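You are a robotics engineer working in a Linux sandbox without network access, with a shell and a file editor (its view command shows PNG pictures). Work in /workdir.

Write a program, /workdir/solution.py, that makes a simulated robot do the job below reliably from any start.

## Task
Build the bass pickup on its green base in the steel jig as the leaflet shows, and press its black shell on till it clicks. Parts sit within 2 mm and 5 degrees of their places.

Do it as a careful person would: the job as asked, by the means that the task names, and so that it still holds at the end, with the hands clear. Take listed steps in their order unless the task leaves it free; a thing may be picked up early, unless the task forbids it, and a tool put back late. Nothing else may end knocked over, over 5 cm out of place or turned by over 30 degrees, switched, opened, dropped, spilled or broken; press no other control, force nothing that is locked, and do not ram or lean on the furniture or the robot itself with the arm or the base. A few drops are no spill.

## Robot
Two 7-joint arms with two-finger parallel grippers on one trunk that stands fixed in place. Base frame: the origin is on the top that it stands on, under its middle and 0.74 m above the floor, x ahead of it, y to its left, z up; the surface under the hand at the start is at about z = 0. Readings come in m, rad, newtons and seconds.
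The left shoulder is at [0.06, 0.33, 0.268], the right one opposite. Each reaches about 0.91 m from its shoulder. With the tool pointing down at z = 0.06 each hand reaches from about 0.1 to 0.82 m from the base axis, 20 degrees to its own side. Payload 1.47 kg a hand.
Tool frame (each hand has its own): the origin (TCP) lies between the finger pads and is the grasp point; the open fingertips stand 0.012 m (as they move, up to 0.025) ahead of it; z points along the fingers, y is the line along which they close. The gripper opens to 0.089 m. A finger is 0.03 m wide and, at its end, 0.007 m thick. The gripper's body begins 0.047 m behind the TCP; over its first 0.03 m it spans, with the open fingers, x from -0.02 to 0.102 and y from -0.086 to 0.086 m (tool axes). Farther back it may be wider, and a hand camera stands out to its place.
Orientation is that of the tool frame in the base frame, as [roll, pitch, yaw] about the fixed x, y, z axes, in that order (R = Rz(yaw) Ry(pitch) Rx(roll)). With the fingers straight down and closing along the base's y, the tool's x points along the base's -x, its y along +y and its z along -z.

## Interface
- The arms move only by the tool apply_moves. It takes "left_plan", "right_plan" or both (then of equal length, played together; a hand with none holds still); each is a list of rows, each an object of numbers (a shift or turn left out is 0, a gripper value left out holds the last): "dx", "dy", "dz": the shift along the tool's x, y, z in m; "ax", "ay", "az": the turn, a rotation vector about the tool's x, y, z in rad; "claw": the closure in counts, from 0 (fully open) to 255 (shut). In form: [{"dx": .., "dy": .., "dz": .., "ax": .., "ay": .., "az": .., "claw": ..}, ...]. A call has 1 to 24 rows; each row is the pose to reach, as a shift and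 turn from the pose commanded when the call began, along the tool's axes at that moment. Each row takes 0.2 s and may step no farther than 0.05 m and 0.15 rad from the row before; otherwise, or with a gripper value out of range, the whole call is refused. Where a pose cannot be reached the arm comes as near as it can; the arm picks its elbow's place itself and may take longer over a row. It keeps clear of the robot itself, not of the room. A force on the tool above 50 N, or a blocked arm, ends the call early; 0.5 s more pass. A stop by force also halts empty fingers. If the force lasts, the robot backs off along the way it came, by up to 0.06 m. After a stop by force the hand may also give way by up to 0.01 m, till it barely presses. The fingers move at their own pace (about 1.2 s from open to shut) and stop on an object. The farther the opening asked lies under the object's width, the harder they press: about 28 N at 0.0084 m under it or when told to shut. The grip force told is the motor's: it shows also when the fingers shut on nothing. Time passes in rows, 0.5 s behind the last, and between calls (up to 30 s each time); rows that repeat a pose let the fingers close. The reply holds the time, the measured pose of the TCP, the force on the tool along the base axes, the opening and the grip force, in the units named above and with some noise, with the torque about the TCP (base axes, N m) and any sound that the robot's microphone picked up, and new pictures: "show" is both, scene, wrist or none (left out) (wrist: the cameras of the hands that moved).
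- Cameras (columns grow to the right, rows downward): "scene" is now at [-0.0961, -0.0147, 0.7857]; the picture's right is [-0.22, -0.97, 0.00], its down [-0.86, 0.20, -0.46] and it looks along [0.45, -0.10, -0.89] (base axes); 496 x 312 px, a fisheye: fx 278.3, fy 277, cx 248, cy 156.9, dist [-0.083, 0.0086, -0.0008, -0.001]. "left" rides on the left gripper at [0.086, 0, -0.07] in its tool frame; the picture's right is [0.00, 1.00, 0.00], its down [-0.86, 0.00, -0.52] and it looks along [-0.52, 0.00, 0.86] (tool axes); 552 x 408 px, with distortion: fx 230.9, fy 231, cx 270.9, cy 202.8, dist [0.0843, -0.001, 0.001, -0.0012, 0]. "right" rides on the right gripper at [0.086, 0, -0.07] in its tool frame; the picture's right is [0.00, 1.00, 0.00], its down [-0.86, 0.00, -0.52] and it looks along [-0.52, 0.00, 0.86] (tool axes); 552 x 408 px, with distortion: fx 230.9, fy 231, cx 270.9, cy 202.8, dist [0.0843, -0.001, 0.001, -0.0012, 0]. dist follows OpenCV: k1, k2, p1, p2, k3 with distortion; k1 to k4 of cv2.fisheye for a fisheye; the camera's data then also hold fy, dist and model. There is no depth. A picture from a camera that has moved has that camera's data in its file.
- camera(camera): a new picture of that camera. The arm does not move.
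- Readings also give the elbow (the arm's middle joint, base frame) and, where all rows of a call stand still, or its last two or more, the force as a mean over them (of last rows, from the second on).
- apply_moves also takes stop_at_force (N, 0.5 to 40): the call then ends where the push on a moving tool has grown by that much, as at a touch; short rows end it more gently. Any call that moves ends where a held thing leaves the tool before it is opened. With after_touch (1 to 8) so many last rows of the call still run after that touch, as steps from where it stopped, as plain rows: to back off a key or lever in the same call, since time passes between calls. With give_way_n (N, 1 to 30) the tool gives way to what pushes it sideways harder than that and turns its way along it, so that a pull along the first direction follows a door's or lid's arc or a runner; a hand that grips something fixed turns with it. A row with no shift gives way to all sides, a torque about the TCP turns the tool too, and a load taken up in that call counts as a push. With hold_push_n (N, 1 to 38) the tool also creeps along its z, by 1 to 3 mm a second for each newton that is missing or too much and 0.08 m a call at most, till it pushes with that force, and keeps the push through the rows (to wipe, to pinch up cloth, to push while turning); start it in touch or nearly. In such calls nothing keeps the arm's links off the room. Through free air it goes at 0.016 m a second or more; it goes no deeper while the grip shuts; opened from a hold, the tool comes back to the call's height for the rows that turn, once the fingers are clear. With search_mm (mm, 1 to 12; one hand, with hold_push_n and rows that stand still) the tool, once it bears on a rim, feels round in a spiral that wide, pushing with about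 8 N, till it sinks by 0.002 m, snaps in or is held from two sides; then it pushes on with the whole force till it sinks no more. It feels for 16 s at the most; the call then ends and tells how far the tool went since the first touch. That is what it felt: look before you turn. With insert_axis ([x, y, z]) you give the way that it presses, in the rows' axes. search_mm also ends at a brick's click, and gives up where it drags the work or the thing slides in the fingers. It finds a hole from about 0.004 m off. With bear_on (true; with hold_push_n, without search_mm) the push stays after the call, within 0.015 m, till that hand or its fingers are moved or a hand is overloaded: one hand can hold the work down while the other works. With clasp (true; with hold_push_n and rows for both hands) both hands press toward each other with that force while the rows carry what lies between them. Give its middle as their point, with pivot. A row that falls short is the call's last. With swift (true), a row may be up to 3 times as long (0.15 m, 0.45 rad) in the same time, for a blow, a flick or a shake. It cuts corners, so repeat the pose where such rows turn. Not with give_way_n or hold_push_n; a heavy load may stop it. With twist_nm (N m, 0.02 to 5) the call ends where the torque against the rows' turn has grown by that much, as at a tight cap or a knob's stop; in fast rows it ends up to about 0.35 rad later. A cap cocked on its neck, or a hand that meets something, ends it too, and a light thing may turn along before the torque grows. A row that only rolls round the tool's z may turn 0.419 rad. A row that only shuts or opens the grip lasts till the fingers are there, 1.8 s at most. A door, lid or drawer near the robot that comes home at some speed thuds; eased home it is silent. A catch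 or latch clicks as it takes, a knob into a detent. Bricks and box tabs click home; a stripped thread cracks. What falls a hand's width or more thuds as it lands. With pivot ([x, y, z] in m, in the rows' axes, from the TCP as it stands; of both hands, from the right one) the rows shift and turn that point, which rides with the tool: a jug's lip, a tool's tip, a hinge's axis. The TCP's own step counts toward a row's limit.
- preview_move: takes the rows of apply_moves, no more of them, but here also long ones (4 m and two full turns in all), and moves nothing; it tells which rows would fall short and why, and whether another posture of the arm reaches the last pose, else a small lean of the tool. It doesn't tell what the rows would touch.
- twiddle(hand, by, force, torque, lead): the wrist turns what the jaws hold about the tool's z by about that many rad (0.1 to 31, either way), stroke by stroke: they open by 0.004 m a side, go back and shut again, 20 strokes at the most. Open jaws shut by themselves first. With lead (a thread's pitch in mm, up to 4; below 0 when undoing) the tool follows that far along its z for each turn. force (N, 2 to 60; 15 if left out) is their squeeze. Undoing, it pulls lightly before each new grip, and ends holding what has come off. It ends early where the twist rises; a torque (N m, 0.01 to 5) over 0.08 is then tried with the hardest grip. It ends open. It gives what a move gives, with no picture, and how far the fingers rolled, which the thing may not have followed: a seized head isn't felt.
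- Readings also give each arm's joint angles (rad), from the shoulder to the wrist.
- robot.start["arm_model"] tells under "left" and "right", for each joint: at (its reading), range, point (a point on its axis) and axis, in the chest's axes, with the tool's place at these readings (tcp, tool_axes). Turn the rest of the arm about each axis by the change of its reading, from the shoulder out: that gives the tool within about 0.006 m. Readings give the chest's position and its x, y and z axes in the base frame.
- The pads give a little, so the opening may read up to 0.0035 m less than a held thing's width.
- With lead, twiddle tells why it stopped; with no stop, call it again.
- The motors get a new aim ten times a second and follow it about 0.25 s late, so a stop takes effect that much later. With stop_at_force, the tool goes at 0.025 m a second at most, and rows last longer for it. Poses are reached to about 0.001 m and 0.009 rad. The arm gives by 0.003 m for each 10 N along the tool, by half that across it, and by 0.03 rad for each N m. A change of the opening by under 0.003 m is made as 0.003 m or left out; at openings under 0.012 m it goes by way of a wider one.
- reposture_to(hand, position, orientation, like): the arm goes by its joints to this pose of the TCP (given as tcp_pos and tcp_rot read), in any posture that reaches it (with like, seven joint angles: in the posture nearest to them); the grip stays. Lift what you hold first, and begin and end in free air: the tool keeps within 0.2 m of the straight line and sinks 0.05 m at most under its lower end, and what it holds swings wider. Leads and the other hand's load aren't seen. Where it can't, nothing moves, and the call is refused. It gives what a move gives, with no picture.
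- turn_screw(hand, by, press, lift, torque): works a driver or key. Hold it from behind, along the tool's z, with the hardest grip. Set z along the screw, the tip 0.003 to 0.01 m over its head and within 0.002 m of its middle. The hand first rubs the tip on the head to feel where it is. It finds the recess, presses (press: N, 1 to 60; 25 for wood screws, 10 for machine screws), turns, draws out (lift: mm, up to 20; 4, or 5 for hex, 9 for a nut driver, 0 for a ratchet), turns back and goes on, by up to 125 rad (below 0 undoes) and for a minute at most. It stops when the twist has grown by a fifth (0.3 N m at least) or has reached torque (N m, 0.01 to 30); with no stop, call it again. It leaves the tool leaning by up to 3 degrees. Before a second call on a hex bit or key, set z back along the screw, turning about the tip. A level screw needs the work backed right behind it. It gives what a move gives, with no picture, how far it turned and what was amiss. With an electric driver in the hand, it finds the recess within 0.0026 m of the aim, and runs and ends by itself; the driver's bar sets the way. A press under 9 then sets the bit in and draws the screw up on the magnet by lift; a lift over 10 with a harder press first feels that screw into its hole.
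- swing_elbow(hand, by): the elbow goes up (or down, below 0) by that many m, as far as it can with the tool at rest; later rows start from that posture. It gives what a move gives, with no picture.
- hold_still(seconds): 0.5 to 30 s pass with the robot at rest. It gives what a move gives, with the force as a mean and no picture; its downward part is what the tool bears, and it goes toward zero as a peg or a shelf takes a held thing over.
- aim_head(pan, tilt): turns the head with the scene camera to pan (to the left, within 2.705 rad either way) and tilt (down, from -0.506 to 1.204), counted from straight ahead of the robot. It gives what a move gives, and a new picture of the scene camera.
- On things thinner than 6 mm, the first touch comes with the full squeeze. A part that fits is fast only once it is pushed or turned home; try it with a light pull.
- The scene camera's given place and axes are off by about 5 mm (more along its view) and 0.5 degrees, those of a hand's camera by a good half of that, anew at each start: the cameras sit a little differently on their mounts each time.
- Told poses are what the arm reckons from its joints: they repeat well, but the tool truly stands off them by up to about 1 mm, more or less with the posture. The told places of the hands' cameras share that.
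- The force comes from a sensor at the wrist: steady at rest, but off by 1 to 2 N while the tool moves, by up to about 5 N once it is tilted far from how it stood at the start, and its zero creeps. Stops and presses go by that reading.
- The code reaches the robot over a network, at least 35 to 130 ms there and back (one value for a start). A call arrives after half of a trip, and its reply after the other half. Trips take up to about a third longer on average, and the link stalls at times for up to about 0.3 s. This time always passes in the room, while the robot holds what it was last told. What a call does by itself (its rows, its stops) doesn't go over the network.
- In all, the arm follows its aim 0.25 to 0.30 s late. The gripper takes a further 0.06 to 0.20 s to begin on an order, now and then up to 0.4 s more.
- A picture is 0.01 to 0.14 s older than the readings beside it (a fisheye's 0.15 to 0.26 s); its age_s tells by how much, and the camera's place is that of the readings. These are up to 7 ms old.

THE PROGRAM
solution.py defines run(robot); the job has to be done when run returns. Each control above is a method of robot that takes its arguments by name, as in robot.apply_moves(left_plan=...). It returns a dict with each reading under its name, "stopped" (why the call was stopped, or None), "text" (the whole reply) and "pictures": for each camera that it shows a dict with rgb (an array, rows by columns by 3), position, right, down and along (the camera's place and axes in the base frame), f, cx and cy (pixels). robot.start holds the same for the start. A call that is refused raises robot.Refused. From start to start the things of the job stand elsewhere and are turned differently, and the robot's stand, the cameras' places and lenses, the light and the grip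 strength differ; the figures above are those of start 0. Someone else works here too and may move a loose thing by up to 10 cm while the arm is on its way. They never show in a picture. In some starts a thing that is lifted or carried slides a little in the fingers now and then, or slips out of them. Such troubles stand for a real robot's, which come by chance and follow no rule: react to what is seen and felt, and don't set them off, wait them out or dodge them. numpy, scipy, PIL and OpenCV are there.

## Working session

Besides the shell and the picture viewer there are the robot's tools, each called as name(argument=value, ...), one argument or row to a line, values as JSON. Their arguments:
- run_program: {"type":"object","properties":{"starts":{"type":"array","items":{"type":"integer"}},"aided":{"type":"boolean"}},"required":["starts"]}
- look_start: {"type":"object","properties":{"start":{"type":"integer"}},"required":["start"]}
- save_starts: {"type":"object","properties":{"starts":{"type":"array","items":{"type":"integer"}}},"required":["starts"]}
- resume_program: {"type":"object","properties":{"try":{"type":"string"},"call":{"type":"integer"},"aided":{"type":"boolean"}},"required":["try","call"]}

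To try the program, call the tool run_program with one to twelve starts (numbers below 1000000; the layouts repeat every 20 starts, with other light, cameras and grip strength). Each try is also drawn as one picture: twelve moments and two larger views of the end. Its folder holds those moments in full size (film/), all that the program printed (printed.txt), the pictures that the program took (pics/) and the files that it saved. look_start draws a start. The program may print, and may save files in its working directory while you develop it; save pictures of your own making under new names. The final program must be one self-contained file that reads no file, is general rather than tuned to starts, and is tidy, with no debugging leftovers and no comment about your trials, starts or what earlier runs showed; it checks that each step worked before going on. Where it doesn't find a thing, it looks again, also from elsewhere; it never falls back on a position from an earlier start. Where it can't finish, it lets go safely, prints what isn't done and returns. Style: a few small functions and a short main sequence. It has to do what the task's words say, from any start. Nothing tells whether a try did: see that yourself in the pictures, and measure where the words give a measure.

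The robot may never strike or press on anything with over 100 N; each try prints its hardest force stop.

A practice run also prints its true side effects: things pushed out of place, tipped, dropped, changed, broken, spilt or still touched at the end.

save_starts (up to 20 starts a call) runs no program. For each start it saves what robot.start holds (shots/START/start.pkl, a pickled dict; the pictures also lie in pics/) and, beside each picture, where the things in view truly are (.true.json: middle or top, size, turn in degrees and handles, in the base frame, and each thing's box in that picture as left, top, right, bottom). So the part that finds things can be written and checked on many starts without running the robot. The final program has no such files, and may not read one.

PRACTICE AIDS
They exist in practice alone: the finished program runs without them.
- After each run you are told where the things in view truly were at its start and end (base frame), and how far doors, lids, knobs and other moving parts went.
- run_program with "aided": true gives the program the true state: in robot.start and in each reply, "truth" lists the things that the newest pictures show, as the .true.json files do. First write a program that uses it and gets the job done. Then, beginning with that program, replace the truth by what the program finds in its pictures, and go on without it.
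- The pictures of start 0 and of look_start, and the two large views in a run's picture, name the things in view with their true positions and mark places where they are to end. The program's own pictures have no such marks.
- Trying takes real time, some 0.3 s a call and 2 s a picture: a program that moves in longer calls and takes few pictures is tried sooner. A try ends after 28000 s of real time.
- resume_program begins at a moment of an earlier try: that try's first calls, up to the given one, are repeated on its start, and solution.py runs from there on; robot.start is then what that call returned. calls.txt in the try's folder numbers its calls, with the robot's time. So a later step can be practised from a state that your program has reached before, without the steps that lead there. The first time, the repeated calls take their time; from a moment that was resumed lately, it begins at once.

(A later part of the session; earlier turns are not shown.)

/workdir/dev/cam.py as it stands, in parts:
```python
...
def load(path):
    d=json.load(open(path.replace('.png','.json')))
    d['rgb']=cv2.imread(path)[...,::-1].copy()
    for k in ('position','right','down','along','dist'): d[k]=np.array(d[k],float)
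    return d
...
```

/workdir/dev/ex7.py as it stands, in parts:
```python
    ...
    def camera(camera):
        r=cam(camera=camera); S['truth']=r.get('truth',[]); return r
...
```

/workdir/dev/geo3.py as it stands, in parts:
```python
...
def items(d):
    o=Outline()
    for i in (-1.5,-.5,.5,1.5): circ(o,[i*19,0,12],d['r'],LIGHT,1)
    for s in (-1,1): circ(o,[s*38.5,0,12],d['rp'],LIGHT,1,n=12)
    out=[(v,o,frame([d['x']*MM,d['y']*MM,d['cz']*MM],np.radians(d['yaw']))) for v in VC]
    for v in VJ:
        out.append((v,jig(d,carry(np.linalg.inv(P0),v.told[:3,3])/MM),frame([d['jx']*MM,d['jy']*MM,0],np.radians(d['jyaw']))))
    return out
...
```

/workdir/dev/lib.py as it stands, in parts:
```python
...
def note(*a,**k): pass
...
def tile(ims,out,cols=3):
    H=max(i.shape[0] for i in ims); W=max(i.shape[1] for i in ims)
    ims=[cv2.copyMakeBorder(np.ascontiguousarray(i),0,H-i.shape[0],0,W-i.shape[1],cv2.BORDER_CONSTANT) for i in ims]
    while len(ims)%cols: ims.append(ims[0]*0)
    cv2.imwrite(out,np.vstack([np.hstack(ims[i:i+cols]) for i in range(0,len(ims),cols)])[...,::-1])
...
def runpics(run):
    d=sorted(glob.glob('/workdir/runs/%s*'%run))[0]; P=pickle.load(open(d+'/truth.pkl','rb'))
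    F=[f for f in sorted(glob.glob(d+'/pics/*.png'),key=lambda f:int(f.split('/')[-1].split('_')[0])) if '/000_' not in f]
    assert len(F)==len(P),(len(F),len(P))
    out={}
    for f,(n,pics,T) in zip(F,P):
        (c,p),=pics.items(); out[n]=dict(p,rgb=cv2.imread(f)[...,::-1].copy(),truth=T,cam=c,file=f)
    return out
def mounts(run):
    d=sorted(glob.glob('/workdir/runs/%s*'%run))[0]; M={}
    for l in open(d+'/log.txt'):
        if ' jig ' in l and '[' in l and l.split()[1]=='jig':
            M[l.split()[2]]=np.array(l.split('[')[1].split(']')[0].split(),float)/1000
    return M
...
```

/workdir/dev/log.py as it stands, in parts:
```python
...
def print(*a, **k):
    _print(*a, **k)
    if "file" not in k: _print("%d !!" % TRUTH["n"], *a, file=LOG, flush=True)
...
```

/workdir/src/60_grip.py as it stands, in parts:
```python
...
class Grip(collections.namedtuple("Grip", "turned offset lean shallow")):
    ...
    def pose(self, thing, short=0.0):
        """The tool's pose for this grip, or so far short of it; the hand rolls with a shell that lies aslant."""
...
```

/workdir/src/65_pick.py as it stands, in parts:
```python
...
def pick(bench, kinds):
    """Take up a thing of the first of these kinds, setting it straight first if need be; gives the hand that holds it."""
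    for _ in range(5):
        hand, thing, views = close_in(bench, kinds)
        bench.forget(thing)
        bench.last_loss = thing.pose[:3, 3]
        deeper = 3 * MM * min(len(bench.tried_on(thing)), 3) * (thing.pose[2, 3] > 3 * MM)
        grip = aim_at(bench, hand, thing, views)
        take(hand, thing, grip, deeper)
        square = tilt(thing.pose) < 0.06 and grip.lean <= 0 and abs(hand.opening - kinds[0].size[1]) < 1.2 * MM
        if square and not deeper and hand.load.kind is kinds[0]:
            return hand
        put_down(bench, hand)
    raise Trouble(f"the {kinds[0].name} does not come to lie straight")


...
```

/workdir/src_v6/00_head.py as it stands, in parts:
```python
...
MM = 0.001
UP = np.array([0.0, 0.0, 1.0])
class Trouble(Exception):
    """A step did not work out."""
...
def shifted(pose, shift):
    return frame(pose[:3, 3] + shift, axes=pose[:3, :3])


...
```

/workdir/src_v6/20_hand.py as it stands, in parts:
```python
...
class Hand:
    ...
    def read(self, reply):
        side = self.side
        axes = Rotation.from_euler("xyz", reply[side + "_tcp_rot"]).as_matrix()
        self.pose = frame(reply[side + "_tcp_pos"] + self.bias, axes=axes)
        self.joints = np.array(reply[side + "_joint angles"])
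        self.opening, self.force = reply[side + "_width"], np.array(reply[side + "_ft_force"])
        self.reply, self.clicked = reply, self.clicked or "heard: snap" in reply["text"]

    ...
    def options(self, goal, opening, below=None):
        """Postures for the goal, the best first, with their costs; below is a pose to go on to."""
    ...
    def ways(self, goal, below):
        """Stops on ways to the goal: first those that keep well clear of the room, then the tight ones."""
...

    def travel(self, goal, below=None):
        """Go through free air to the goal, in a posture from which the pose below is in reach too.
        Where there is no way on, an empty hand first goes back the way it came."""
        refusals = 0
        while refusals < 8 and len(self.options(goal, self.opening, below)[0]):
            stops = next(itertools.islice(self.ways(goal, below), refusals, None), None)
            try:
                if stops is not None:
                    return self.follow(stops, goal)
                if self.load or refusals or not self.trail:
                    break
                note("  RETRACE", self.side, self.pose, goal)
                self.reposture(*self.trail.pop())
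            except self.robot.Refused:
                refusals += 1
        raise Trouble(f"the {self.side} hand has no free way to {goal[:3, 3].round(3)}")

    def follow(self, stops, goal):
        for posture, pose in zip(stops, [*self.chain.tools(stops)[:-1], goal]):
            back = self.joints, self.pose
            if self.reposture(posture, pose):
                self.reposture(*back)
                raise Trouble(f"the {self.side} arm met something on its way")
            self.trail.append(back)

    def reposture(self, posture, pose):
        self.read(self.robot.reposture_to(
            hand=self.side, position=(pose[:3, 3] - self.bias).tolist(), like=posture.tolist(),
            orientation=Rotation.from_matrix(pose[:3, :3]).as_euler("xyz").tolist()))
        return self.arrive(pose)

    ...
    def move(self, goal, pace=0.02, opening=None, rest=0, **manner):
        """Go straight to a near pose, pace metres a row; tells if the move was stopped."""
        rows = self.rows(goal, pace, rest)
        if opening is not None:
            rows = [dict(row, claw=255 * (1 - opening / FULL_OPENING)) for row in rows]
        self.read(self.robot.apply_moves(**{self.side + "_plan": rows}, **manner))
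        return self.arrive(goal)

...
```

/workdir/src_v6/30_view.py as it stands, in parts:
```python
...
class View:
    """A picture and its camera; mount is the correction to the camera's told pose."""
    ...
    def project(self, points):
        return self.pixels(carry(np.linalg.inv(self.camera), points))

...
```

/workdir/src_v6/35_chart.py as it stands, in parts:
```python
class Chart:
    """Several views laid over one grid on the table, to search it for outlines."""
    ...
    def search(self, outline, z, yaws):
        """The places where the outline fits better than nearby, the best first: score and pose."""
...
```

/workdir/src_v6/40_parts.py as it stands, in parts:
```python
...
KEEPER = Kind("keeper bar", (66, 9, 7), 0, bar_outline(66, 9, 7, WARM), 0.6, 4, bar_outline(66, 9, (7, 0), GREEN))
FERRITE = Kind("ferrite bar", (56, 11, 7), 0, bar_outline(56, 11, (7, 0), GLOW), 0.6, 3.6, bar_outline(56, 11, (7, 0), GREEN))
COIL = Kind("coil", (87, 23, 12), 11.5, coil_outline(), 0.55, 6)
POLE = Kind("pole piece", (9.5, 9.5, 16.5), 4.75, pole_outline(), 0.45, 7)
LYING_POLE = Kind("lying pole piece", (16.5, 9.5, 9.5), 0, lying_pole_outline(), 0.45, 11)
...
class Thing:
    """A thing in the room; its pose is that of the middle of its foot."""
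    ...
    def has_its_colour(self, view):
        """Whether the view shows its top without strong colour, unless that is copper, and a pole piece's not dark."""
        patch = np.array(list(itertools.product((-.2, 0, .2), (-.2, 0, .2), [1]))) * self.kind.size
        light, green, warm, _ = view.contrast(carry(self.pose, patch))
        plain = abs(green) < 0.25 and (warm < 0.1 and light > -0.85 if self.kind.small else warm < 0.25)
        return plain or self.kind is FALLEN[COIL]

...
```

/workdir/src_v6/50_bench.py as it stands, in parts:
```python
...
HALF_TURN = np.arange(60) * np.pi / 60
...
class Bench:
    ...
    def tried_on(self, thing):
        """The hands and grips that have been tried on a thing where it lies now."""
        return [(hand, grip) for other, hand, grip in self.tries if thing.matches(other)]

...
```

```bash
cd /workdir; grep -n "missed\|STOP\|put \|pick ferr\|  fit\|  down" runs/055_start107/log.txt | cut -c1-220 | sed -n 1,90p
```

```text
9:64   fit <315.7 159.0 12.7|0.0 0.9 97.6> 0.55 32 TRUE [-1.0 -0.2 1.2] yaw 0 tilt 0
10:67   down [0.3 -1.2 0.2] [0.1 -0.4 0.0] False
17:89   down [0.2 -0.7 -2.3] [-0.2 -0.4 -0.3] False
18:93   put <160.0 141.1 0.0|0.0 0.0 65.9> [-0.0 0.1 -0.4] [-0.2 -0.7 0.4] 8.80
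30:114   fit <371.9 164.5 14.2|0.0 0.0 97.5> 0.81 1 TRUE [0.6 0.8 -0.2] yaw 1 tilt 0
31:117   down [0.5 0.1 -0.5] [0.4 -0.1 0.1] False
40:146   fit <161.0 143.1 -1.3|0.0 -0.0 66.2> 0.93 1 TRUE [-0.6 -1.4 1.3] yaw -0 tilt 0
41:149   down [0.0 -0.6 0.1] [-0.1 -0.2 -0.3] False
50:174 pick ferrite bar right <262.0 151.6 14.0|0.0 0.0 99.0> 0.90 180.00 0 0.00 0
51:179   fit <261.5 151.1 14.0|-0.0 -0.0 98.3> 0.69 1 TRUE [-1.2 -0.3 0.0] yaw -0 tilt 0
52:182   down [-0.7 0.7 0.3] [-0.2 -0.2 -0.2] False
53:183 !! the fingers missed the ferrite bar
57:203 pick ferrite bar left <262.6 150.1 14.0|0.0 0.0 96.0> 0.90 0.00 0 0.00 0
58:208   fit <262.8 149.6 13.7|-0.2 -2.0 97.9> 0.96 34 TRUE [0.6 0.7 0.3] yaw 0 tilt 0
59:211   down [-0.1 0.1 -3.0] [0.0 -0.4 0.0] False
60:215   put <160.0 141.1 0.0|0.0 0.0 142.7> [0.1 -0.1 0.2] [0.4 0.0 0.8] 10.80
61:220 pick ferrite bar left <159.5 142.1 0.0|0.0 0.0 141.0> 0.81 0.00 0 0.00 0
62:225   fit <160.0 141.3 -0.0|0.0 -0.0 142.6> 0.73 1 TRUE [1.3 0.1 0.0] yaw 0 tilt 0
63:228   down [0.3 0.0 0.0] [0.3 -0.1 0.2] False
69:244 pick ferrite bar right <266.5 22.4 15.3|0.0 1.4 -89.5> 0.70 0.00 0 -19.60 -0.25
70:251   down [-0.1 1.2 -2.1] [-0.2 -0.5 -0.3] False
71:255   put <310.0 -358.9 0.0|0.0 0.0 -89.6> [-0.2 0.1 -0.1] [-0.3 -0.2 -0.7] 11.20
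74:268 pick ferrite bar right <310.0 -358.9 0.0|0.0 0.0 90.0> 0.75 0.00 0 0.00 0
75:273   fit <310.0 -359.0 -0.0|-0.0 0.0 89.7> 0.44 1 TRUE [0.0 1.0 0.0] yaw -1 tilt 0
76:276   down [-0.0 -1.0 -0.8] [0.2 -0.7 -0.1] False
77:277 !! the fingers missed the ferrite bar
81:293 pick ferrite bar right <310.2 -359.6 0.0|0.0 0.0 90.0> 0.70 180.00 0 0.00 0
82:298   fit <309.7 -359.9 -0.0|0.0 0.0 88.3> 0.29 1 TRUE [0.9 0.7 0.0] yaw 1 tilt 0
83:301   down [-0.1 0.8 0.2] [-0.4 -0.3 -0.2] False
84:302 !! the fingers missed the ferrite bar
88:318 pick ferrite bar right <308.2 -357.8 0.0|0.0 0.0 87.0> 0.71 0.00 0 -6.72 0
89:323   fit <308.1 -359.2 -0.0|-0.0 0.0 88.5> 0.48 1 TRUE [0.2 1.1 0.0] yaw 1 tilt 0
90:326   down [0.3 -1.0 0.6] [-0.2 -0.4 0.0] False
91:327 !! the fingers missed the ferrite bar
95:343 pick ferrite bar right <309.7 -359.0 0.0|0.0 0.0 87.0> 0.71 180.00 0 6.72 0
96:348   fit <309.1 -358.3 0.0|-0.0 0.0 88.1> 0.40 1 TRUE [-0.8 1.1 -0.0] yaw -0 tilt 0
97:351   down [-0.1 0.8 -0.1] [0.1 -0.4 -0.1] False
98:352 !! the fingers missed the ferrite bar
102:368 pick ferrite bar right <310.4 -358.7 0.0|0.0 0.0 87.0> 0.76 0.00 0 6.72 0
103:373   fit <310.9 -359.1 0.0|0.0 -0.0 88.6> 0.51 1 TRUE [0.0 0.9 -0.0] yaw -1 tilt 0
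104:376   down [-0.4 -0.6 -0.4] [-0.6 -0.4 -0.1] False
105:377 !! the fingers missed the ferrite bar
109:393 pick ferrite bar right <309.8 -358.7 0.0|0.0 0.0 90.0> 0.71 180.00 0 -6.72 0
110:398   fit <310.1 -358.2 -0.0|-0.0 0.0 89.7> 0.43 1 TRUE [-0.8 1.1 0.0] yaw -1 tilt 0
111:401   down [0.2 0.0 0.1] [-0.4 0.0 -0.1] False
112:402 !! the fingers missed the ferrite bar
116:418 pick ferrite bar right <310.5 -359.2 0.0|0.0 0.0 90.0> 0.74 0.00 0 -13.44 0
117:423   fit <310.8 -359.2 0.0|-0.0 -0.0 89.9> 0.43 1 TRUE [0.2 0.8 -0.0] yaw -1 tilt 0
118:426   down [0.1 -1.2 0.2] [-0.6 -0.2 -0.1] False
119:427 !! the fingers missed the ferrite bar
123:443 pick ferrite bar right <311.0 -359.8 0.0|0.0 0.0 90.0> 0.70 180.00 0 13.44 0
124:448   fit <311.3 -360.3 -0.0|-0.0 0.0 88.9> 0.45 1 TRUE [1.3 1.4 0.0] yaw 1 tilt 0
125:451   down [0.3 -0.0 0.2] [-0.2 -0.4 -0.3] False
126:452 !! the fingers missed the ferrite bar
127:453   STOP apply_moves right [313.2 -375.0 32.3] (-0.19 -0.26 0.01 3.00 0.01 0.39 1.41) stopped in row 1 (right hand): the force on the tool passed its limit at 50 N (the readings are from after the
131:468 pick ferrite bar right <314.6 -359.2 0.0|0.0 0.0 90.0> 0.71 -90.00 0 0 0
132:473   fit <314.4 -359.7 -0.0|-0.0 0.0 89.0> 0.51 1 TRUE [0.6 2.4 0.0] yaw -0 tilt 0
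133:476   down [-0.3 0.1 -0.4] [-0.5 -0.3 0.0] False
134:477 !! the fingers missed the ferrite bar
138:493 pick ferrite bar right <313.9 -354.2 0.0|0.0 0.0 87.0> 0.74 0.00 0 13.44 0
139:498   fit <315.4 -354.5 -0.0|0.0 0.0 88.7> 0.34 1 TRUE [0.5 1.5 0.0] yaw 0 tilt 0
140:501   down [-0.6 -1.0 -0.3] [-0.4 -0.3 -0.2] False
141:502 !! the fingers missed the ferrite bar
145:518 pick ferrite bar on its edge right <311.4 -354.8 0.0|0.0 0.0 90.0> 0.75 90.00 0 0 1.20
146:523   fit <310.6 -355.3 -0.5|0.0 -0.0 89.1> 0.47 1 TRUE [87.5 -10.0 0.5] yaw 80 tilt 0
147:526   down [-0.7 -0.1 0.2] [-0.9 -0.4 0.0] False
148:531   put <335.0 -358.9 0.0|0.0 0.0 -1.0> [-0.0 0.2 3.5] [-0.6 -0.1 0.2] 56.00
149:536 pick ferrite bar right <337.5 -359.4 0.0|0.0 0.0 177.0> 0.68 180.00 0 0.00 0
150:541   fit <338.3 -360.0 -0.0|0.0 0.0 177.9> 0.51 1 TRUE [3.3 0.1 0.0] yaw -1 tilt 180
151:544   down [-0.2 0.2 -0.2] [-0.5 -0.5 -0.1] False
162:586   fit <412.9 46.9 -1.5|-0.0 0.0 14.9> 0.54 1 TRUE [-0.1 -0.9 1.5] yaw -1 tilt 0
163:589   down [0.8 0.2 0.4] [-0.4 -0.5 -0.2] False
171:618   fit <437.9 -77.5 -0.9|-0.0 -0.0 173.3> 0.76 1 TRUE [-0.1 0.5 0.9] yaw -0 tilt 0
172:621   down [0.9 -0.4 0.3] [-0.9 -0.6 0.1] False
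179:645   fit <388.3 -32.6 -1.5|-0.0 -0.0 24.5> 0.57 1 TRUE [0.1 -1.5 1.5] yaw -0 tilt 180
180:648   down [-0.5 -0.7 -0.0] [-0.2 -0.5 -0.1] False
189:678   fit <321.6 -267.0 -0.8|0.0 -0.0 -0.0> 0.67 1 TRUE [0.4 -1.0 0.8] yaw -11 tilt 0
190:681   down [0.1 -0.6 -0.3] [-0.9 -0.4 -0.9] False
197:703   down [0.2 -1.2 -2.4] [-0.7 0.1 -0.2] False
198:707   put <310.0 -358.9 0.0|0.0 0.0 80.3> [0.4 0.0 -2.8] [-0.6 -0.3 0.3] 9.20
202:725   fit <311.1 -357.6 -0.0|-0.0 0.0 -0.0> 0.75 1 TRUE [-1.1 -1.4 0.0] yaw 8 tilt 0
203:728   down [-0.6 -0.3 -0.1] [-0.8 -0.4 -0.5] False
213:757   fit <129.0 50.0 -0.1|0.0 -0.0 -0.0> 0.73 1 TRUE [-1.0 -2.0 0.1] yaw 5 tilt 0
214:760   down [-0.1 0.1 -0.1] [-0.8 -0.6 -0.8] False
226:795   fit <238.7 -91.8 -0.1|-0.0 0.0 -0.0> 0.75 1 TRUE [-0.7 -2.2 0.1] yaw -76 tilt 0
227:798   down [-0.0 -0.7 -0.0] [-0.5 -0.5 -0.7] False
237:828   fit <204.5 -6.8 0.0|0.0 0.0 0.0> 0.68 1 TRUE [-1.5 -1.2 -0.0] yaw 41 tilt 0
238:831   down [-0.4 0.4 0.5] [-0.8 -0.5 -0.5] False
247:859   fit <332.5 -259.5 -0.0|0.0 -0.0 162.6> 0.59 1 TRUE [-0.2 2.6 -2.0] yaw -90 tilt 90
248:862   down [0.0 0.6 -0.4] [-0.7 -0.5 -0.4] False
```

```bash
cd /workdir; sed -n 1,8p runs/055_start107/log.txt | cut -c1-250; ls runs/055_start107 | head -30; sed -n 447,456p runs/055_start107/calls.txt | cut -c1-400
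```

```text
1 scene (0.46 0.57)
14   plate -0.86 [-0.3 -0.6 0.8]
15 jig right 4 <290.8 -8.9 -0.9|-0.1 -0.1 -89.6> 0.80 [1.8 0.6 -9.3 -6.6 6.3 -4.8]
38   plate 0.34 [-0.1 -0.1 0.3]
39 jig left 4 <291.7 -10.2 0.3|-0.2 0.0 -89.9> 0.85 [-0.2 1.7 0.9 -2.4 -0.6 4.5]
49 stock ((keep <317.0 158.1 14.0|0.0 0.0 96.0> 0.88) (shel <251.0 -173.4 0.0|0.0 0.0 42.0> 0.85) (keep <371.0 164.1 14.0|0.0 0.0 96.0> 0.83) (ferr <261.5 150.6 14.0|0.0 0.0 96.0> 0.82) (coil <413.0 47.1 0.0|0.0 0.0 15.0> 0.81) (coil <438.5 -77.4 0.0
57 STEP 0 keeper bar
59 pick keeper bar right <316.5 157.6 14.0|0.0 0.0 96.0> 0.91 0.00 0 0.00 0
calls.txt
film
film.png
log.txt
pics
printed.txt
solution.py
state_1034.pkl
state_1141.pkl
state_138.pkl
state_171.pkl
state_57.pkl
state_578.pkl
state_610.pkl
state_668.pkl
state_749.pkl
state_787.pkl
state_820.pkl
state_851.pkl
state_927.pkl
state_958.pkl
truth.pkl
447 712.9 s apply_moves
448 713.0 s camera
449 713.8 s apply_moves
450 715.4 s apply_moves
451 715.4 s camera
452 717.0 s apply_moves
453 718.0 s apply_moves
454 719.6 s apply_moves
455 719.7 s camera
456 719.8 s camera
```

```bash
cd /workdir; for r in 034 040 041 042 047 053; do grep -c "missed the ferrite" runs/${r}_*/printed.txt | grep -v ":0"; done; echo; for r in 034 040 041 042 047 053; do cat runs/${r}_*/printed.txt; done | sed 's/\[.*\]//' | sort | uniq -c | sort -rn | head -30
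```

```text
runs/034_start107/printed.txt:1
runs/034_start111/printed.txt:1
runs/042_start145/printed.txt:1
runs/047_start155/printed.txt:1
runs/053_start166/printed.txt:1

     15 the keeper bar is not in the fingers
     14 the fingers missed the lying pole piece
     13 the pole piece is no longer at 
     13 the fingers missed the keeper bar
     11 the pole piece is no longer under the hand
     11 the coil is not in the fingers
      9 the pole piece is not in the fingers
      6 the coil is no longer under the hand
      5 the fingers missed the ferrite bar
      4 the shell is no longer at 
      4 the ferrite bar is not in the fingers
      3 the shell is not in the fingers
      3 the right hand has no free way to 
      3 the pole piece does not go in
      3 the coil is no longer at 
      2 the shell does not go in
      2 the fingers missed the pole piece
      2 the fingers met something beside the keeper bar on its edge
      2 the coil has shifted in the fingers
      1 the shell has shifted in the fingers
      1 the right arm met something on its way; not done: pressing the shell home
      1 the pole piece could not be put in; not done: pole piece, pole piece, pole piece, pole piece, pole piece, pole piece, pole piece, pole piece, shell, pressing the shell home
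      1 the keeper bar could not be put in; not done: keeper bar, keeper bar, ferrite bar, coil, coil, pole piece, pole piece, pole piece, pole piece, pole piece, pole piece, pole piece, pole piece, shell, pressing the shell home
      1 the jig cannot be seen; not done: coil, pole piece, pole piece, pole piece, pole piece, pole piece, pole piece, pole piece, pole piece, shell, pressing the shell home
      1 the fingers missed the coil
      1 the fingers met something beside the coil
      1 the coil does not go in
      1 no pole piece was found within reach; not done: pole piece, shell, pressing the shell home
```

```bash
cd /workdir; cat > dev/missstat.py <<'E'
import glob,re,sys
rows=[]
for f in sorted(glob.glob('runs/0[2-5]*/log.txt')):
    L=open(f).read().split('\n'); plate={}
    for i,l in enumerate(L):
        m=re.search(r'jig (right|left) \d <\S+ \S+ (\S+)\|',l)
        if m: plate[m[1]]=float(m[2])
        m=re.search(r'pick (ferrite bar|keeper bar) (right|left) <\S+ \S+ (\S+)\|.*> \S+ (\S+) (\S+) (\S+) (\S+)',l)
        if m and plate.get(m[2]) is not None and i+3<len(L) and ' fit ' in L[i+1] and ' down ' in L[i+2]:
            t=re.search(r'TRUE \[(\S+) (\S+) (\S+)\] yaw (\S+) tilt (\S+)',L[i+1]); d=re.search(r'down \[(\S+) (\S+) (\S+)\]',L[i+2])
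            if not t or t[5] not in('0','180') or float(m[7])!=0: continue
            base=(3.6 if 'ferr' in m[1] else 4)*(1-float(m[5]))
            depth=base+float(t[3])-float(d[3])+plate[m[2]]
            rows.append((m[1][:4],round(depth,1),'missed' in L[i+3],f[5:17],m[2],plate[m[2]]))
import collections
for k in('ferr','keep'):
    c=collections.defaultdict(lambda:[0,0])
    for r in rows:
        if r[0]==k: b=min(round(r[1]*2.5)/2.5,5.2); c[b][0]+=1; c[b][1]+=r[2]
    print(k,sorted(c.items()))
print([r for r in rows if r[2]][:40])
E
python dev/missstat.py
```

```text
ferr [(2.0, [1, 1]), (2.4, [5, 5]), (2.8, [2, 1]), (3.2, [8, 4]), (3.6, [12, 1]), (4.0, [22, 0]), (4.4, [7, 1]), (4.8, [7, 0]), (5.2, [4, 0])]
keep [(-9.6, [1, 0]), (-1.6, [1, 0]), (-1.2, [2, 0]), (-0.8, [1, 0]), (3.2, [3, 0]), (3.6, [16, 0]), (4.0, [32, 0]), (4.4, [38, 0]), (4.8, [33, 0]), (5.2, [14, 0])]
[('ferr', 4.5, True, '031_start37/', 'right', 0.3), ('ferr', 3.2, True, '035_start107', 'right', -0.7), ('ferr', 2.4, True, '055_start107', 'right', -0.9), ('ferr', 3.5, True, '055_start107', 'right', -0.9), ('ferr', 2.5, True, '055_start107', 'right', -0.9), ('ferr', 2.1, True, '055_start107', 'right', -0.9), ('ferr', 2.8, True, '055_start107', 'right', -0.9), ('ferr', 3.1, True, '055_start107', 'right', -0.9), ('ferr', 2.6, True, '055_start107', 'right', -0.9), ('ferr', 2.5, True, '055_start107', 'right', -0.9), ('ferr', 2.5, True, '055_start107', 'right', -0.9), ('ferr', 3.1, True, '055_start107', 'right', -0.9), ('ferr', 3.0, True, '055_start107', 'right', -0.9)]
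```

```bash
cd /workdir; grep -n "search\|!!\|DROP\|REFUS\|HEARD" runs/055_start101/log.txt | cut -c1-200 | head -70; cat runs/055_start101/printed.txt | tail -5 | cut -c1-300
```

```text
11:73 DROP over <0.4 -12.4 50.3|-0.2 -0.1 0.1>
12:74 !! dropped on purpose
21:118 DROP low <-0.1 12.7 25.1|-0.0 0.1 -179.7>
22:119 !! dropped on purpose
41:192 DROP way <25.0 50.7 50.3|0.1 0.4 -121.3>
42:193 !! dropped on purpose
64:271 DROP low <-1.0 12.4 42.4|0.2 -0.3 179.8>
65:272 !! dropped on purpose
73:301 DROP near <9.6 -5.2 49.7|-0.0 -0.0 168.9>
74:302 !! dropped on purpose
96:402   REFUSED reposture_to it found no way there; nothing moved
97:402   REFUSED reposture_to it found no way there; nothing moved
98:402   REFUSED reposture_to it found no way there; nothing moved
99:402   REFUSED reposture_to it found no way there; nothing moved
104:421 DROP near <-10.7 7.3 50.2|-0.1 -0.1 -179.6>
105:422 !! dropped on purpose
137:534 DROP low <-9.3 12.4 39.6|-0.0 -0.1 179.8>
138:535 !! dropped on purpose
176:661 DROP near <-0.2 42.0 49.7|-0.1 -0.3 -14.1>
177:662 !! dropped on purpose
199:743 DROP over <0.2 -0.1 50.1|-0.0 0.3 -179.9>
200:744 !! dropped on purpose
204:766   HEARD apply_moves heard: snap
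dropped on purpose
dropped on purpose
dropped on purpose
dropped on purpose
calls 773 pics 205 cpu 136
```

```bash
cd /workdir; grep -n "STEP 13" runs/055_start110/log.txt; awk '/STEP 13/{f=1} f' runs/055_start110/log.txt | cut -c1-230 | head -48
```

```text
177:654 STEP 13 shell
654 STEP 13 shell
657 pick shell right <162.0 30.9 0.0|0.0 0.0 105.0> 0.89 0.00 0 0.00 0
662   fit <162.7 30.1 -0.2|0.0 0.0 106.3> 0.89 1 TRUE [-0.2 -0.3 0.2] yaw -0 tilt 0
665   down [-0.6 0.2 -0.1] [0.0 0.0 0.4] False
668 DROP near <3.3 -36.9 50.3|-0.1 0.1 -175.2>
669 !! dropped on purpose
673   lost [([0.164, 0.037, 0.011], 0.0, 93.0, 180)]
680   shows 13 0.01 TRUE [-3.5 127.0 -15.7] yaw 3 tilt 180
680   stray shell <207.8 31.6 14.5|45.8 4.4 -85.4> 0.11 TRUE [-7.8 -41.0 20.5] yaw -2 tilt 180
688 pick shell left <163.9 38.5 0.0|0.0 0.0 93.0> 0.92 180.00 0 0.00 0
693   fit <164.7 37.7 -1.0|0.0 -0.0 93.3> 0.82 1 TRUE [-0.7 0.7 1.0] yaw -0 tilt 180
696   down [-0.2 -0.2 -0.5] [0.4 0.3 0.5] False
700   load <-0.7 0.1 0.0|-0.0 -0.0 -0.1> 0.81 TRUE [0.1 -0.8 0.9] yaw 0 tilt 180
700   base <-0.8 0.4 0.0|0.0 -0.0 0.1> 0.29 TRUE [2.0 -1.2 11.8] yaw 0 tilt 0
702   miss [0.4 -0.4 0.0] TRUE [1.0 -1.2 27.3] yaw 0 tilt 180
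703   in 32.96 14.50 [0.4 0.3 0.6] True
704   search 32.66 [-0.1 -2.7] [3.3 4.1 6.3] 
704 !! the shell does not go in
707   put <285.0 -135.1 0.0|0.0 0.0 -90.0> [0.0 -0.1 -0.7] [0.7 -0.2 1.1] 52.00
713   lost [([0.284, -0.137, 0.011], 0.0, 90.0, 180)]
722   shows 13 0.18 TRUE [-177.7 6.4 -15.3] yaw 0 tilt 180
722   stray shell <192.6 21.9 14.9|-45.3 4.1 -67.7> 0.62 TRUE [182.3 18.4 16.1] yaw -22 tilt 180
722   stray shell <290.8 -81.4 21.0|-44.4 -8.5 75.4> 0.15 TRUE [-58.0 3.4 -14.2] yaw 15 tilt 180
726 pick shell right <283.3 -137.5 0.0|0.0 0.0 90.0> 0.96 0.00 0 0.00 0
731   fit <283.9 -138.2 -0.5|0.0 -0.1 90.1> 0.84 1 TRUE [1.2 -0.1 0.5] yaw -0 tilt 180
734   down [-0.1 0.3 -0.1] [0.2 0.1 0.6] False
738   load <1.0 0.0 0.7|-0.0 0.3 0.1> 0.88 TRUE [1.2 -0.2 0.4] yaw 0 tilt 180
738   base <1.4 -0.7 0.0|0.0 -0.0 0.3> 0.31 TRUE [-1.5 1.2 11.3] yaw -0 tilt 0
740   miss [-0.3 0.5 -0.0] TRUE [0.5 -1.1 25.8] yaw -0 tilt 180
741   in 33.66 14.50 [-0.1 0.3 1.1] True
742   search 33.47 [2.4 1.5] [-3.5 1.6 7.4] 
742 !! the shell does not go in
745   put <160.0 89.9 0.0|0.0 0.0 90.0> [0.3 0.6 0.6] [0.3 -0.4 1.1] 52.00
751   lost [([0.161, 0.091, 0.011], 0.0, 90.0, 180)]
758   shows 13 0.03 TRUE [52.7 128.7 -15.7] yaw -0 tilt 180
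758   stray shell <199.6 5.8 7.4|10.0 5.9 138.1> 0.47 TRUE [85.9 -36.8 8.0] yaw -48 tilt 180
758   stray shell <200.2 116.9 12.1|-15.6 9.2 -153.9> 0.11 TRUE [48.0 7.0 -2.7] yaw 64 tilt 180
766 pick shell left <161.6 91.9 0.0|0.0 0.0 90.0> 0.94 180.00 0 0.00 0
771   fit <161.8 92.4 -1.6|-0.0 0.0 89.6> 0.84 1 TRUE [-1.4 0.8 1.6] yaw 0 tilt 180
774   down [0.5 -0.2 0.3] [0.9 -0.2 0.1] False
778   load <-0.2 0.1 0.4|-0.0 -0.2 -0.1> 0.86 TRUE [1.6 -1.0 1.9] yaw -0 tilt 180
778   base <-0.4 -0.4 0.0|0.0 -0.0 0.4> 0.29 TRUE [2.6 0.6 11.8] yaw -0 tilt 0
780   miss [0.3 -0.0 0.0] TRUE [1.6 -1.5 26.3] yaw -0 tilt 180
781   in 32.64 14.50 [0.7 0.3 1.1] True
782   search 32.64 [1.8 2.1] [0.4 -1.1 1.0] stopped in row 3 (left hand): it sank and bears again, or is
782 !! the shell does not go in
785   put <235.0 -135.1 0.0|0.0 0.0 -90.2> [0.3 0.9 -0.8] [0.8 -0.2 0.7] 52.00
791   lost [([0.235, -0.136, 0.011], 0.0, 90.0, 180)]
```

```bash
cd /workdir; cp -r src src_v7; python - <<'E'
import re
p='src/20_hand.py'; s=open(p).read()
a=s.index('    def travel(self'); b=s.index('    def follow(self')
s=s[:a]+'''    def travel(self, goal, below=None):
        """Go through free air to the goal, in a posture from which the pose below is in reach too.
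        Where there is no way on, the hand first goes higher and then, if it is empty, back the way it came."""
        for setbacks in range(10 if len(self.options(goal, self.opening, below)[0]) else 0):
            if self.attempt(goal, below):
                return
            note("  SETBACK", self.side, self.pose, goal)
            if setbacks < 2 and self.pose[2, 3] < 0.15:
                self.move(shifted(self.aim, 0.05 * UP), pace=0.005, stop_at_force=5)
            elif self.trail and not self.load:
                with contextlib.suppress(self.robot.Refused):
                    self.reposture(*self.trail.pop())
            else:
                break
        raise Trouble(f"the {self.side} hand has no free way to {goal[:3, 3].round(3)}")

    def attempt(self, goal, below):
        """Offer the robot the best ways to the goal, one after the other; tells if it went one."""
        for refusals in range(8):
            stops = next(itertools.islice(self.ways(goal, below), refusals, None), None)
            if stops is None:
                break
            with contextlib.suppress(self.robot.Refused):
                self.follow(stops, goal)
                return True
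        return False

'''+s[b:]
open(p,'w').write(s)
p='src/65_pick.py'; s=open(p).read()
s=s.replace('''        bench.last_loss = thing.pose[:3, 3]
        deeper = 3 * MM * min(len(bench.tried_on(thing)), 3) * (thing.pose[2, 3] > 3 * MM)
''','''        bench.last_loss = thing.pose[:3, 3]
        deeper = min(len(bench.tried_on(thing)), 3) * (3 if thing.pose[2, 3] > 3 * MM else 0.5) * MM
        thing.pose = shifted(thing.pose, hand.jig[2, 3] * UP)
''').replace("if square and not deeper and hand.load.kind is kinds[0]:","if square and deeper < 2 * MM and hand.load.kind is kinds[0]:")
open(p,'w').write(s)
p='src/40_parts.py'; s=open(p).read()
s=s.replace("GLOW), 0.6, 3.6, bar_outline","GLOW), 0.6, 4.1, bar_outline")
open(p,'w').write(s)
E
diff -r src src_v7 | grep -c '^[<>]'; grep -n "could not be put down" runs/055_start109/log.txt; n=$(grep -n "could not be put down" runs/055_start109/log.txt | head -1 | cut -d: -f1); sed -n "$((n-16)),$((n+14))p" runs/055_start109/log.txt | cut -c1-260
```

```text
43
179:781 !! the pole piece could not be put down
752   base <-0.3 0.0 0.1|0.0 -0.0 -0.1> 0.55 TRUE [-0.2 -0.9 11.1] yaw 0 tilt 0
752 STEP 6 pole piece
758 pick lying pole piece left <167.5 -83.0 0.0|0.0 0.0 27.0> 0.72 0.00 0 0 1.20
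759   RETRACE left <166.7 -82.5 79.9|179.9 -0.0 24.1> <149.2 -92.3 71.6|180.0 -68.8 27.0>
760   RETRACE left <182.5 258.5 190.1|-179.6 -0.1 -2.0> <149.2 -92.3 71.6|180.0 -68.8 27.0>
761   RETRACE left <199.2 600.0 299.7|179.6 -0.3 -28.8> <149.2 -92.3 71.6|180.0 -68.8 27.0>
762   RETRACE left <240.1 269.8 187.4|-179.9 0.1 -59.3> <149.2 -92.3 71.6|180.0 -68.8 27.0>
763   RETRACE left <279.8 -60.4 74.7|179.8 -0.1 -90.2> <149.2 -92.3 71.6|180.0 -68.8 27.0>
764   RETRACE left <169.4 -54.8 81.6|179.7 -0.1 -24.6> <149.2 -92.3 71.6|180.0 -68.8 27.0>
765   RETRACE left <134.3 -37.4 79.8|179.7 -0.1 -24.1> <149.2 -92.3 71.6|180.0 -68.8 27.0>
767   REFUSED reposture_to it found no way there; nothing moved
770   REFUSED reposture_to it found no way there; nothing moved
771   REFUSED reposture_to it found no way there; nothing moved
771   REFUSED reposture_to it found no way there; nothing moved
775   fit <168.4 -82.7 -0.0|0.0 -0.0 26.8> 0.40 1 TRUE [1.3 1.2 -2.0] yaw 82 tilt 90
778   down [-0.1 -0.1 1.7] [-0.8 -1.5 0.1] True
781 !! the pole piece could not be put down
787   lost [([0.169, -0.081, 0.005], -0.002, 113.0, 90)]
787   RETRACE left <150.3 -92.0 73.1|-179.7 -68.8 26.6> <200.0 600.0 300.0|180.0 0.0 -28.6>
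801   shows 10 0.10 TRUE [38.6 25.1 -0.4] yaw -16 tilt 0
801   stray lying pole piece <241.2 -137.2 6.3|-0.0 -45.7 66.3> -0.06 TRUE [-34.4 -24.0 26.2] yaw -63 tilt 0
805 pick pole piece right <386.0 -18.5 0.0|0.0 0.0 0.0> 0.77 345.00 0 0 0
810   fit <386.2 -18.8 0.0|0.0 0.0 0.0> 0.71 1 TRUE [-1.2 -0.2 -0.0] yaw 44 tilt 0
813   down [0.4 -0.2 0.1] [-0.2 0.7 -0.3] False
817 DROP low <-28.8 11.9 43.6|-0.1 -0.0 179.9>
818 !! dropped on purpose
822   lost [([0.169, -0.081, 0.005], -0.002, 113.0, 90)]
829   shows 6 0.79 TRUE [-0.3 1.1 -0.3] yaw 53 tilt 0
833   base <-0.4 0.2 0.1|0.0 -0.0 -0.2> 0.54 TRUE [-0.1 -1.1 11.1] yaw 0 tilt 0
833 STEP 7 pole piece
836 pick pole piece right <417.0 -38.5 0.0|0.0 0.0 0.0> 0.75 90.00 0 0 0
```

```bash
cd /workdir; tail -42 runs/055_start109/log.txt | cut -c1-200
```

```text
879 DROP low <-9.9 11.7 41.1|0.2 -0.1 179.9>
880 !! dropped on purpose
884   lost [([0.169, -0.081, 0.005], -0.002, 113.0, 90)]
891   shows 8 0.88 TRUE [-0.5 1.3 -0.4] yaw -16 tilt 0
895   base <-0.5 0.3 0.1|0.0 -0.0 -0.1> 0.48 TRUE [0.0 -1.1 11.1] yaw 0 tilt 0
895 STEP 9 pole piece
898 pick pole piece right <247.3 -186.2 0.0|0.0 0.0 0.0> 0.87 300.00 0 0 0
903   fit <247.1 -185.6 0.1|-0.0 0.0 -0.0> 0.83 1 TRUE [-1.1 -0.4 -0.1] yaw 3 tilt 0
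906   down [-0.2 0.0 0.1] [-0.2 0.4 -0.1] False
910   load <-0.6 0.0 0.1|-0.0 -0.2 -0.0> 0.45 TRUE [0.2 0.9 -0.4] yaw 63 tilt 0
910   base <-0.1 -0.0 0.1|0.0 -0.0 -0.3> 0.48 TRUE [-0.4 -0.8 11.1] yaw 1 tilt 0
912   miss [0.0 0.2 0.0] TRUE [-0.3 0.8 13.6] yaw 64 tilt 1
913   in 24.18 24.21 [-0.6 0.0 0.2] True
922   shows 9 0.92 TRUE [0.8 0.8 -0.4] yaw 65 tilt 0
926   base <-0.6 0.6 0.1|0.0 -0.0 -0.2> 0.46 TRUE [0.1 -1.4 11.1] yaw 0 tilt 0
926 STEP 10 pole piece
929 pick pole piece right <297.8 -200.2 0.0|0.0 0.0 0.0> 0.72 285.00 0 0 0
934   fit <298.3 -199.8 0.3|0.0 0.0 0.0> 0.68 1 TRUE [-1.3 -0.2 -0.3] yaw -34 tilt 0
937   down [0.2 0.1 0.1] [-0.1 0.6 -0.3] False
941   load <-0.4 -0.0 0.1|0.0 -0.1 0.0> 0.37 TRUE [-0.2 0.3 -0.8] yaw 40 tilt 0
941   base <-0.1 0.6 0.1|0.0 -0.0 0.1> 0.52 TRUE [-0.4 -1.5 11.1] yaw 0 tilt 0
943   miss [0.4 0.8 -0.0] TRUE [-1.1 1.5 13.6] yaw 40 tilt 0
945   miss [-0.5 -0.4 0.0] TRUE [-0.1 0.5 13.6] yaw 40 tilt 0
946   in 32.59 24.03 [-0.2 0.9 -0.3] True
947   search 24.19 [-2.1 -2.1] [-0.1 1.4 0.6] stopped in row 3 (right hand): it sank and bears again, or i
956   shows 10 0.93 TRUE [-2.1 2.5 -0.4] yaw 47 tilt 0
960   base <0.4 -0.8 0.1|0.0 -0.0 -0.0> 0.41 TRUE [0.1 -0.0 11.1] yaw 0 tilt 0
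960 STEP 11 pole piece
965 !! the pole piece is no longer at [ 0.337 -0.146  0.   ]
969 pick pole piece right <537.0 -236.5 0.0|0.0 0.0 0.0> 0.65 240.00 0 0 0
974   fit <537.4 -236.2 0.1|-0.0 -0.0 0.0> 0.63 1 TRUE [-0.4 0.2 -0.1] yaw -67 tilt 0
977   down [0.2 -0.6 -0.5] [-0.1 0.2 -0.5] False
982   load <-0.6 0.0 0.1|-0.0 -0.1 -0.0> 0.34 TRUE [-0.7 0.5 -0.2] yaw 53 tilt 0
982   base <0.7 -1.2 0.1|0.0 -0.0 -0.1> 0.39 TRUE [-0.2 0.3 11.1] yaw 0 tilt 0
984   miss [0.4 -0.1 0.0] TRUE [-0.4 1.6 14.5] yaw 52 tilt 0
985   in 23.98 24.25 [0.0 0.8 0.8] True
994   shows 11 0.97 TRUE [-0.4 0.5 -0.5] yaw 43 tilt 0
998   base <0.5 -0.5 0.2|0.0 -0.0 0.1> 0.39 TRUE [0.0 -0.4 11.0] yaw 0 tilt 0
998 STEP 12 pole piece
1047 !! the pole piece is no longer at [ 0.172 -0.071  0.007]
1104 !! the pole piece is no longer at [ 0.18  -0.078  0.007]
1127 !! no pole piece was found within reach; not done: pole piece, shell, pressing the shell home
```

```bash
cd /workdir/dev; cat lib.py | head -70; sed -n 1,8p ../runs/055_start109/log.txt | cut -c1-200
```

```text
import sys,glob,pickle,json
sys.path.insert(0,'/workdir/dev')
import cam
from cam import load
import numpy as np, cv2
np.set_printoptions(precision=3,suppress=True,linewidth=170)
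def note(*a,**k): pass
for f in sorted(glob.glob('/workdir/src/*.py')): exec(compile(open(f).read(),f,'exec'))
def overlay(view, outline, pose, S=4, pad=25, reach=1.5, gam=0.7):
    P=np.linalg.inv(view.camera)@pose
    pts,e,n,st=find_edges(view,outline,P,reach); at=view.pixels(carry(P,pts))
    if not len(at): return np.zeros((10,10,3),np.uint8)
    x0,y0=np.maximum(at.min(0)-pad,0).astype(int); x1,y1=np.minimum(at.max(0)+pad,view.rgb.shape[1::-1]).astype(int)
    im=cv2.resize((255*(view.rgb[y0:y1,x0:x1]/255.)**gam).astype(np.uint8),None,fx=S,fy=S,interpolation=cv2.INTER_CUBIC)
    for a,b,s in zip(at,e,st):
        cv2.circle(im,tuple(np.round(((a-[x0,y0])+.5)*S-.5).astype(int)),1,(255,0,0) if s>0.2 else (0,0,255),-1)
    return im[::-1,::-1].copy()
def tile(ims,out,cols=3):
    H=max(i.shape[0] for i in ims); W=max(i.shape[1] for i in ims)
    ims=[cv2.copyMakeBorder(np.ascontiguousarray(i),0,H-i.shape[0],0,W-i.shape[1],cv2.BORDER_CONSTANT) for i in ims]
    while len(ims)%cols: ims.append(ims[0]*0)
    cv2.imwrite(out,np.vstack([np.hstack(ims[i:i+cols]) for i in range(0,len(ims),cols)])[...,::-1])
def topv(view,pose,hx,hy,z,res,gam=0.7):
    X,Y=np.meshgrid(np.arange(-hx,hx,res),np.arange(hy,-hy,-res))
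    uv=view.project(carry(pose,np.stack([X,Y,0*X+z],-1)*MM)).astype(np.float32)
    return (255*(cv2.remap(view.rgb,uv[...,0],uv[...,1],cv2.INTER_CUBIC)/255.)**gam).astype(np.uint8)
def show(p): return np.r_[p[:3,3]*1000,np.degrees(Rotation.from_matrix(p[:3,:3]).as_euler('xyz'))].round(2)
def dataset(path):
    D=pickle.load(open(path,'rb'))
    D['views']=[View(p,D[h]['mount'],0.089) for h in ('left','right') for p in D[h]['survey']]
    D['calviews']=[View(p,D[h]['mount'],0.089) for h in ('left','right') for p in D[h]['cal']]
    D['jig']=D['left']['jig']; return D
def near_truth(D,name,pose):
    T=[t for t in D['truth'] if name in t['name']]
    if not T: return 999,0
    t=min(T,key=lambda t:np.linalg.norm(t['centre'][:2]-pose[:2,3]))
    return np.linalg.norm(t['centre'][:2]-pose[:2,3])*1000, (np.degrees(heading(pose))-t['yaw']+90)%180-90
def runpics(run):
    d=sorted(glob.glob('/workdir/runs/%s*'%run))[0]; P=pickle.load(open(d+'/truth.pkl','rb'))
    F=[f for f in sorted(glob.glob(d+'/pics/*.png'),key=lambda f:int(f.split('/')[-1].split('_')[0])) if '/000_' not in f]
    assert len(F)==len(P),(len(F),len(P))
    out={}
    for f,(n,pics,T) in zip(F,P):
        (c,p),=pics.items(); out[n]=dict(p,rgb=cv2.imread(f)[...,::-1].copy(),truth=T,cam=c,file=f)
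    return out
def mounts(run):
    d=sorted(glob.glob('/workdir/runs/%s*'%run))[0]; M={}
    for l in open(d+'/log.txt'):
        if ' jig ' in l and '[' in l and l.split()[1]=='jig':
            M[l.split()[2]]=np.array(l.split('[')[1].split(']')[0].split(),float)/1000
    return M
def pic(p,S=1,gam=0.75,box=None):
    im=p['rgb'][::-1,::-1] if p['cam']!='scene' else p['rgb']
    if box: im=im[box[1]:box[3],box[0]:box[2]]
    return cv2.resize((255*(im/255.)**gam).astype(np.uint8),None,fx=S,fy=S,interpolation=cv2.INTER_CUBIC)
1 scene (0.44 0.56)
14   plate 0.78 [0.0 -0.1 0.4]
15 jig right 4 <291.8 -59.5 0.8|-0.2 -0.1 -90.2> 0.78 [2.9 0.9 -0.8 0.3 -3.1 0.4]
38   plate 0.16 [0.1 0.0 0.3]
39 jig left 4 <291.1 -60.9 0.2|-0.1 0.1 -89.9> 0.77 [2.5 -0.2 2.2 -8.4 -1.4 -1.5]
49 stock ((coil <419.0 -378.5 0.0|0.0 0.0 174.0> 0.84) (keep <272.0 173.5 14.0|0.0 0.0 75.0> 0.83) (keep <326.0 160.0 14.0|0.0 0.0 75.0> 0.83) (coil <170.0 -53.0 0.0|0.0 0.0 156.0> 0.82) (ferr <219.5 
58 STEP 0 keeper bar
60 pick keeper bar right <273.0 174.5 14.0|0.0 0.0 75.0> 0.92 0.00 0 0.00 0
```

```bash
cd /workdir/dev; cat > t109.py <<'E'
from lib import *
P=runpics('055_start109'); M=mounts('055_start109')
spot=np.array([.169,-.081,.005]); ims=[]
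for n,p in P.items():
    if (n>998 or 745<n<800) and p['cam']!='scene':
        v=View(p,M[p['cam']],0.089); uv=v.project(spot)
        if 30<uv[0]<520 and 30<uv[1]<380 and np.linalg.norm(v.camera[:3,3]-spot)<0.3:
            ch=Chart([v],spot[:2]-.04,spot[:2]+.04); out=[]
            for kind,z in((LYING_POLE,0),(POLE,0),(POLE,.007)):
                h=[(round(float(s),2),Thing(kind,q).has_its_colour(v)) for s,q in ch.search(kind.outline,z,[0] if kind is POLE else HALF_TURN) if np.linalg.norm(q[:2,3]-spot[:2])<.02][:1]
                out.append([(s,bool(c)) for s,c in h])
            print(n,p['cam'],(v.camera[:3,3]*1000).round(),out)
            x,y=uv.round().astype(int); im=cv2.resize(p['rgb'][y-30:y+30,x-30:x+30],None,fx=3,fy=3,interpolation=cv2.INTER_CUBIC)
            cv2.putText(im,str(n),(2,14),0,.5,(255,0,0)); ims.append(im)
tile(ims,'../tmp/a.png',6)
E
python t109.py
```

```text
746 right [368. -63. 152.] [[(0.5, True)], [(0.51, True)], []]
748 right [ 288. -105.  152.] [[(0.69, True)], [(0.55, True)], [(0.53, True)]]
758 left [245. -49. 148.] [[(0.74, True)], [(0.6, True)], [(0.58, True)]]
775 left [ 121. -110.  148.] [[(0.75, True)], [(0.5, True)], [(0.47, True)]]
778 left [ 122. -109.  127.] [[(0.69, True)], [(0.46, True)], [(0.47, False)]]
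785 left [ 123. -109.  177.] [[(0.76, True)], [(0.53, True)], [(0.51, True)]]
797 right [295. -14. 152.] [[(0.67, True)], [(0.54, True)], [(0.54, True)]]
799 right [369. -63. 152.] [[(0.49, True)], [(0.45, True)], [(0.44, True)]]
1030 left [374.   9. 198.] [[(0.6, True)], [(0.48, True)], [(0.51, True)]]
1036 right [ 176. -139.  201.] [[(0.74, True)], [(0.52, True)], [(0.53, True)]]
1042 left [176.  32. 198.] [[(0.75, True)], [(0.58, True)], [(0.59, True)]]
1045 left [ 159. -112.  148.] [[(0.78, True)], [(0.55, True)], [(0.54, True)]]
1047 left [160. -60. 178.] [[(0.79, True)], [(0.57, True)], [(0.55, True)]]
1049 left [158. -59. 198.] [[(0.78, True)], [(0.58, True)], [(0.58, True)]]
1095 right [ 272. -252.  201.] [[], [], []]
1099 right [259. -70. 201.] [[(0.71, True)], [(0.52, True)], [(0.5, True)]]
1101 right [ 217. -102.  151.] [[(0.77, True)], [(0.56, True)], [(0.54, True)]]
1104 right [165. -83. 181.] [[(0.77, True)], [(0.57, True)], [(0.56, True)]]
1106 right [163. -83. 201.] [[(0.75, True)], [(0.58, True)], [(0.58, True)]]
1113 left [292. 113. 198.] [[(0.2, True)], [(0.26, True)], [(0.24, True)]]
1117 right [  87. -232.  201.] [[(0.64, True)], [(0.44, True)], [(0.45, True)]]
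1119 right [ 88. -61. 201.] [[(0.74, True)], [(0.59, True)], [(0.58, True)]]
1125 left [ 87. 109. 197.] [[(0.65, True)], [(0.61, True)], [(0.61, True)]]
```

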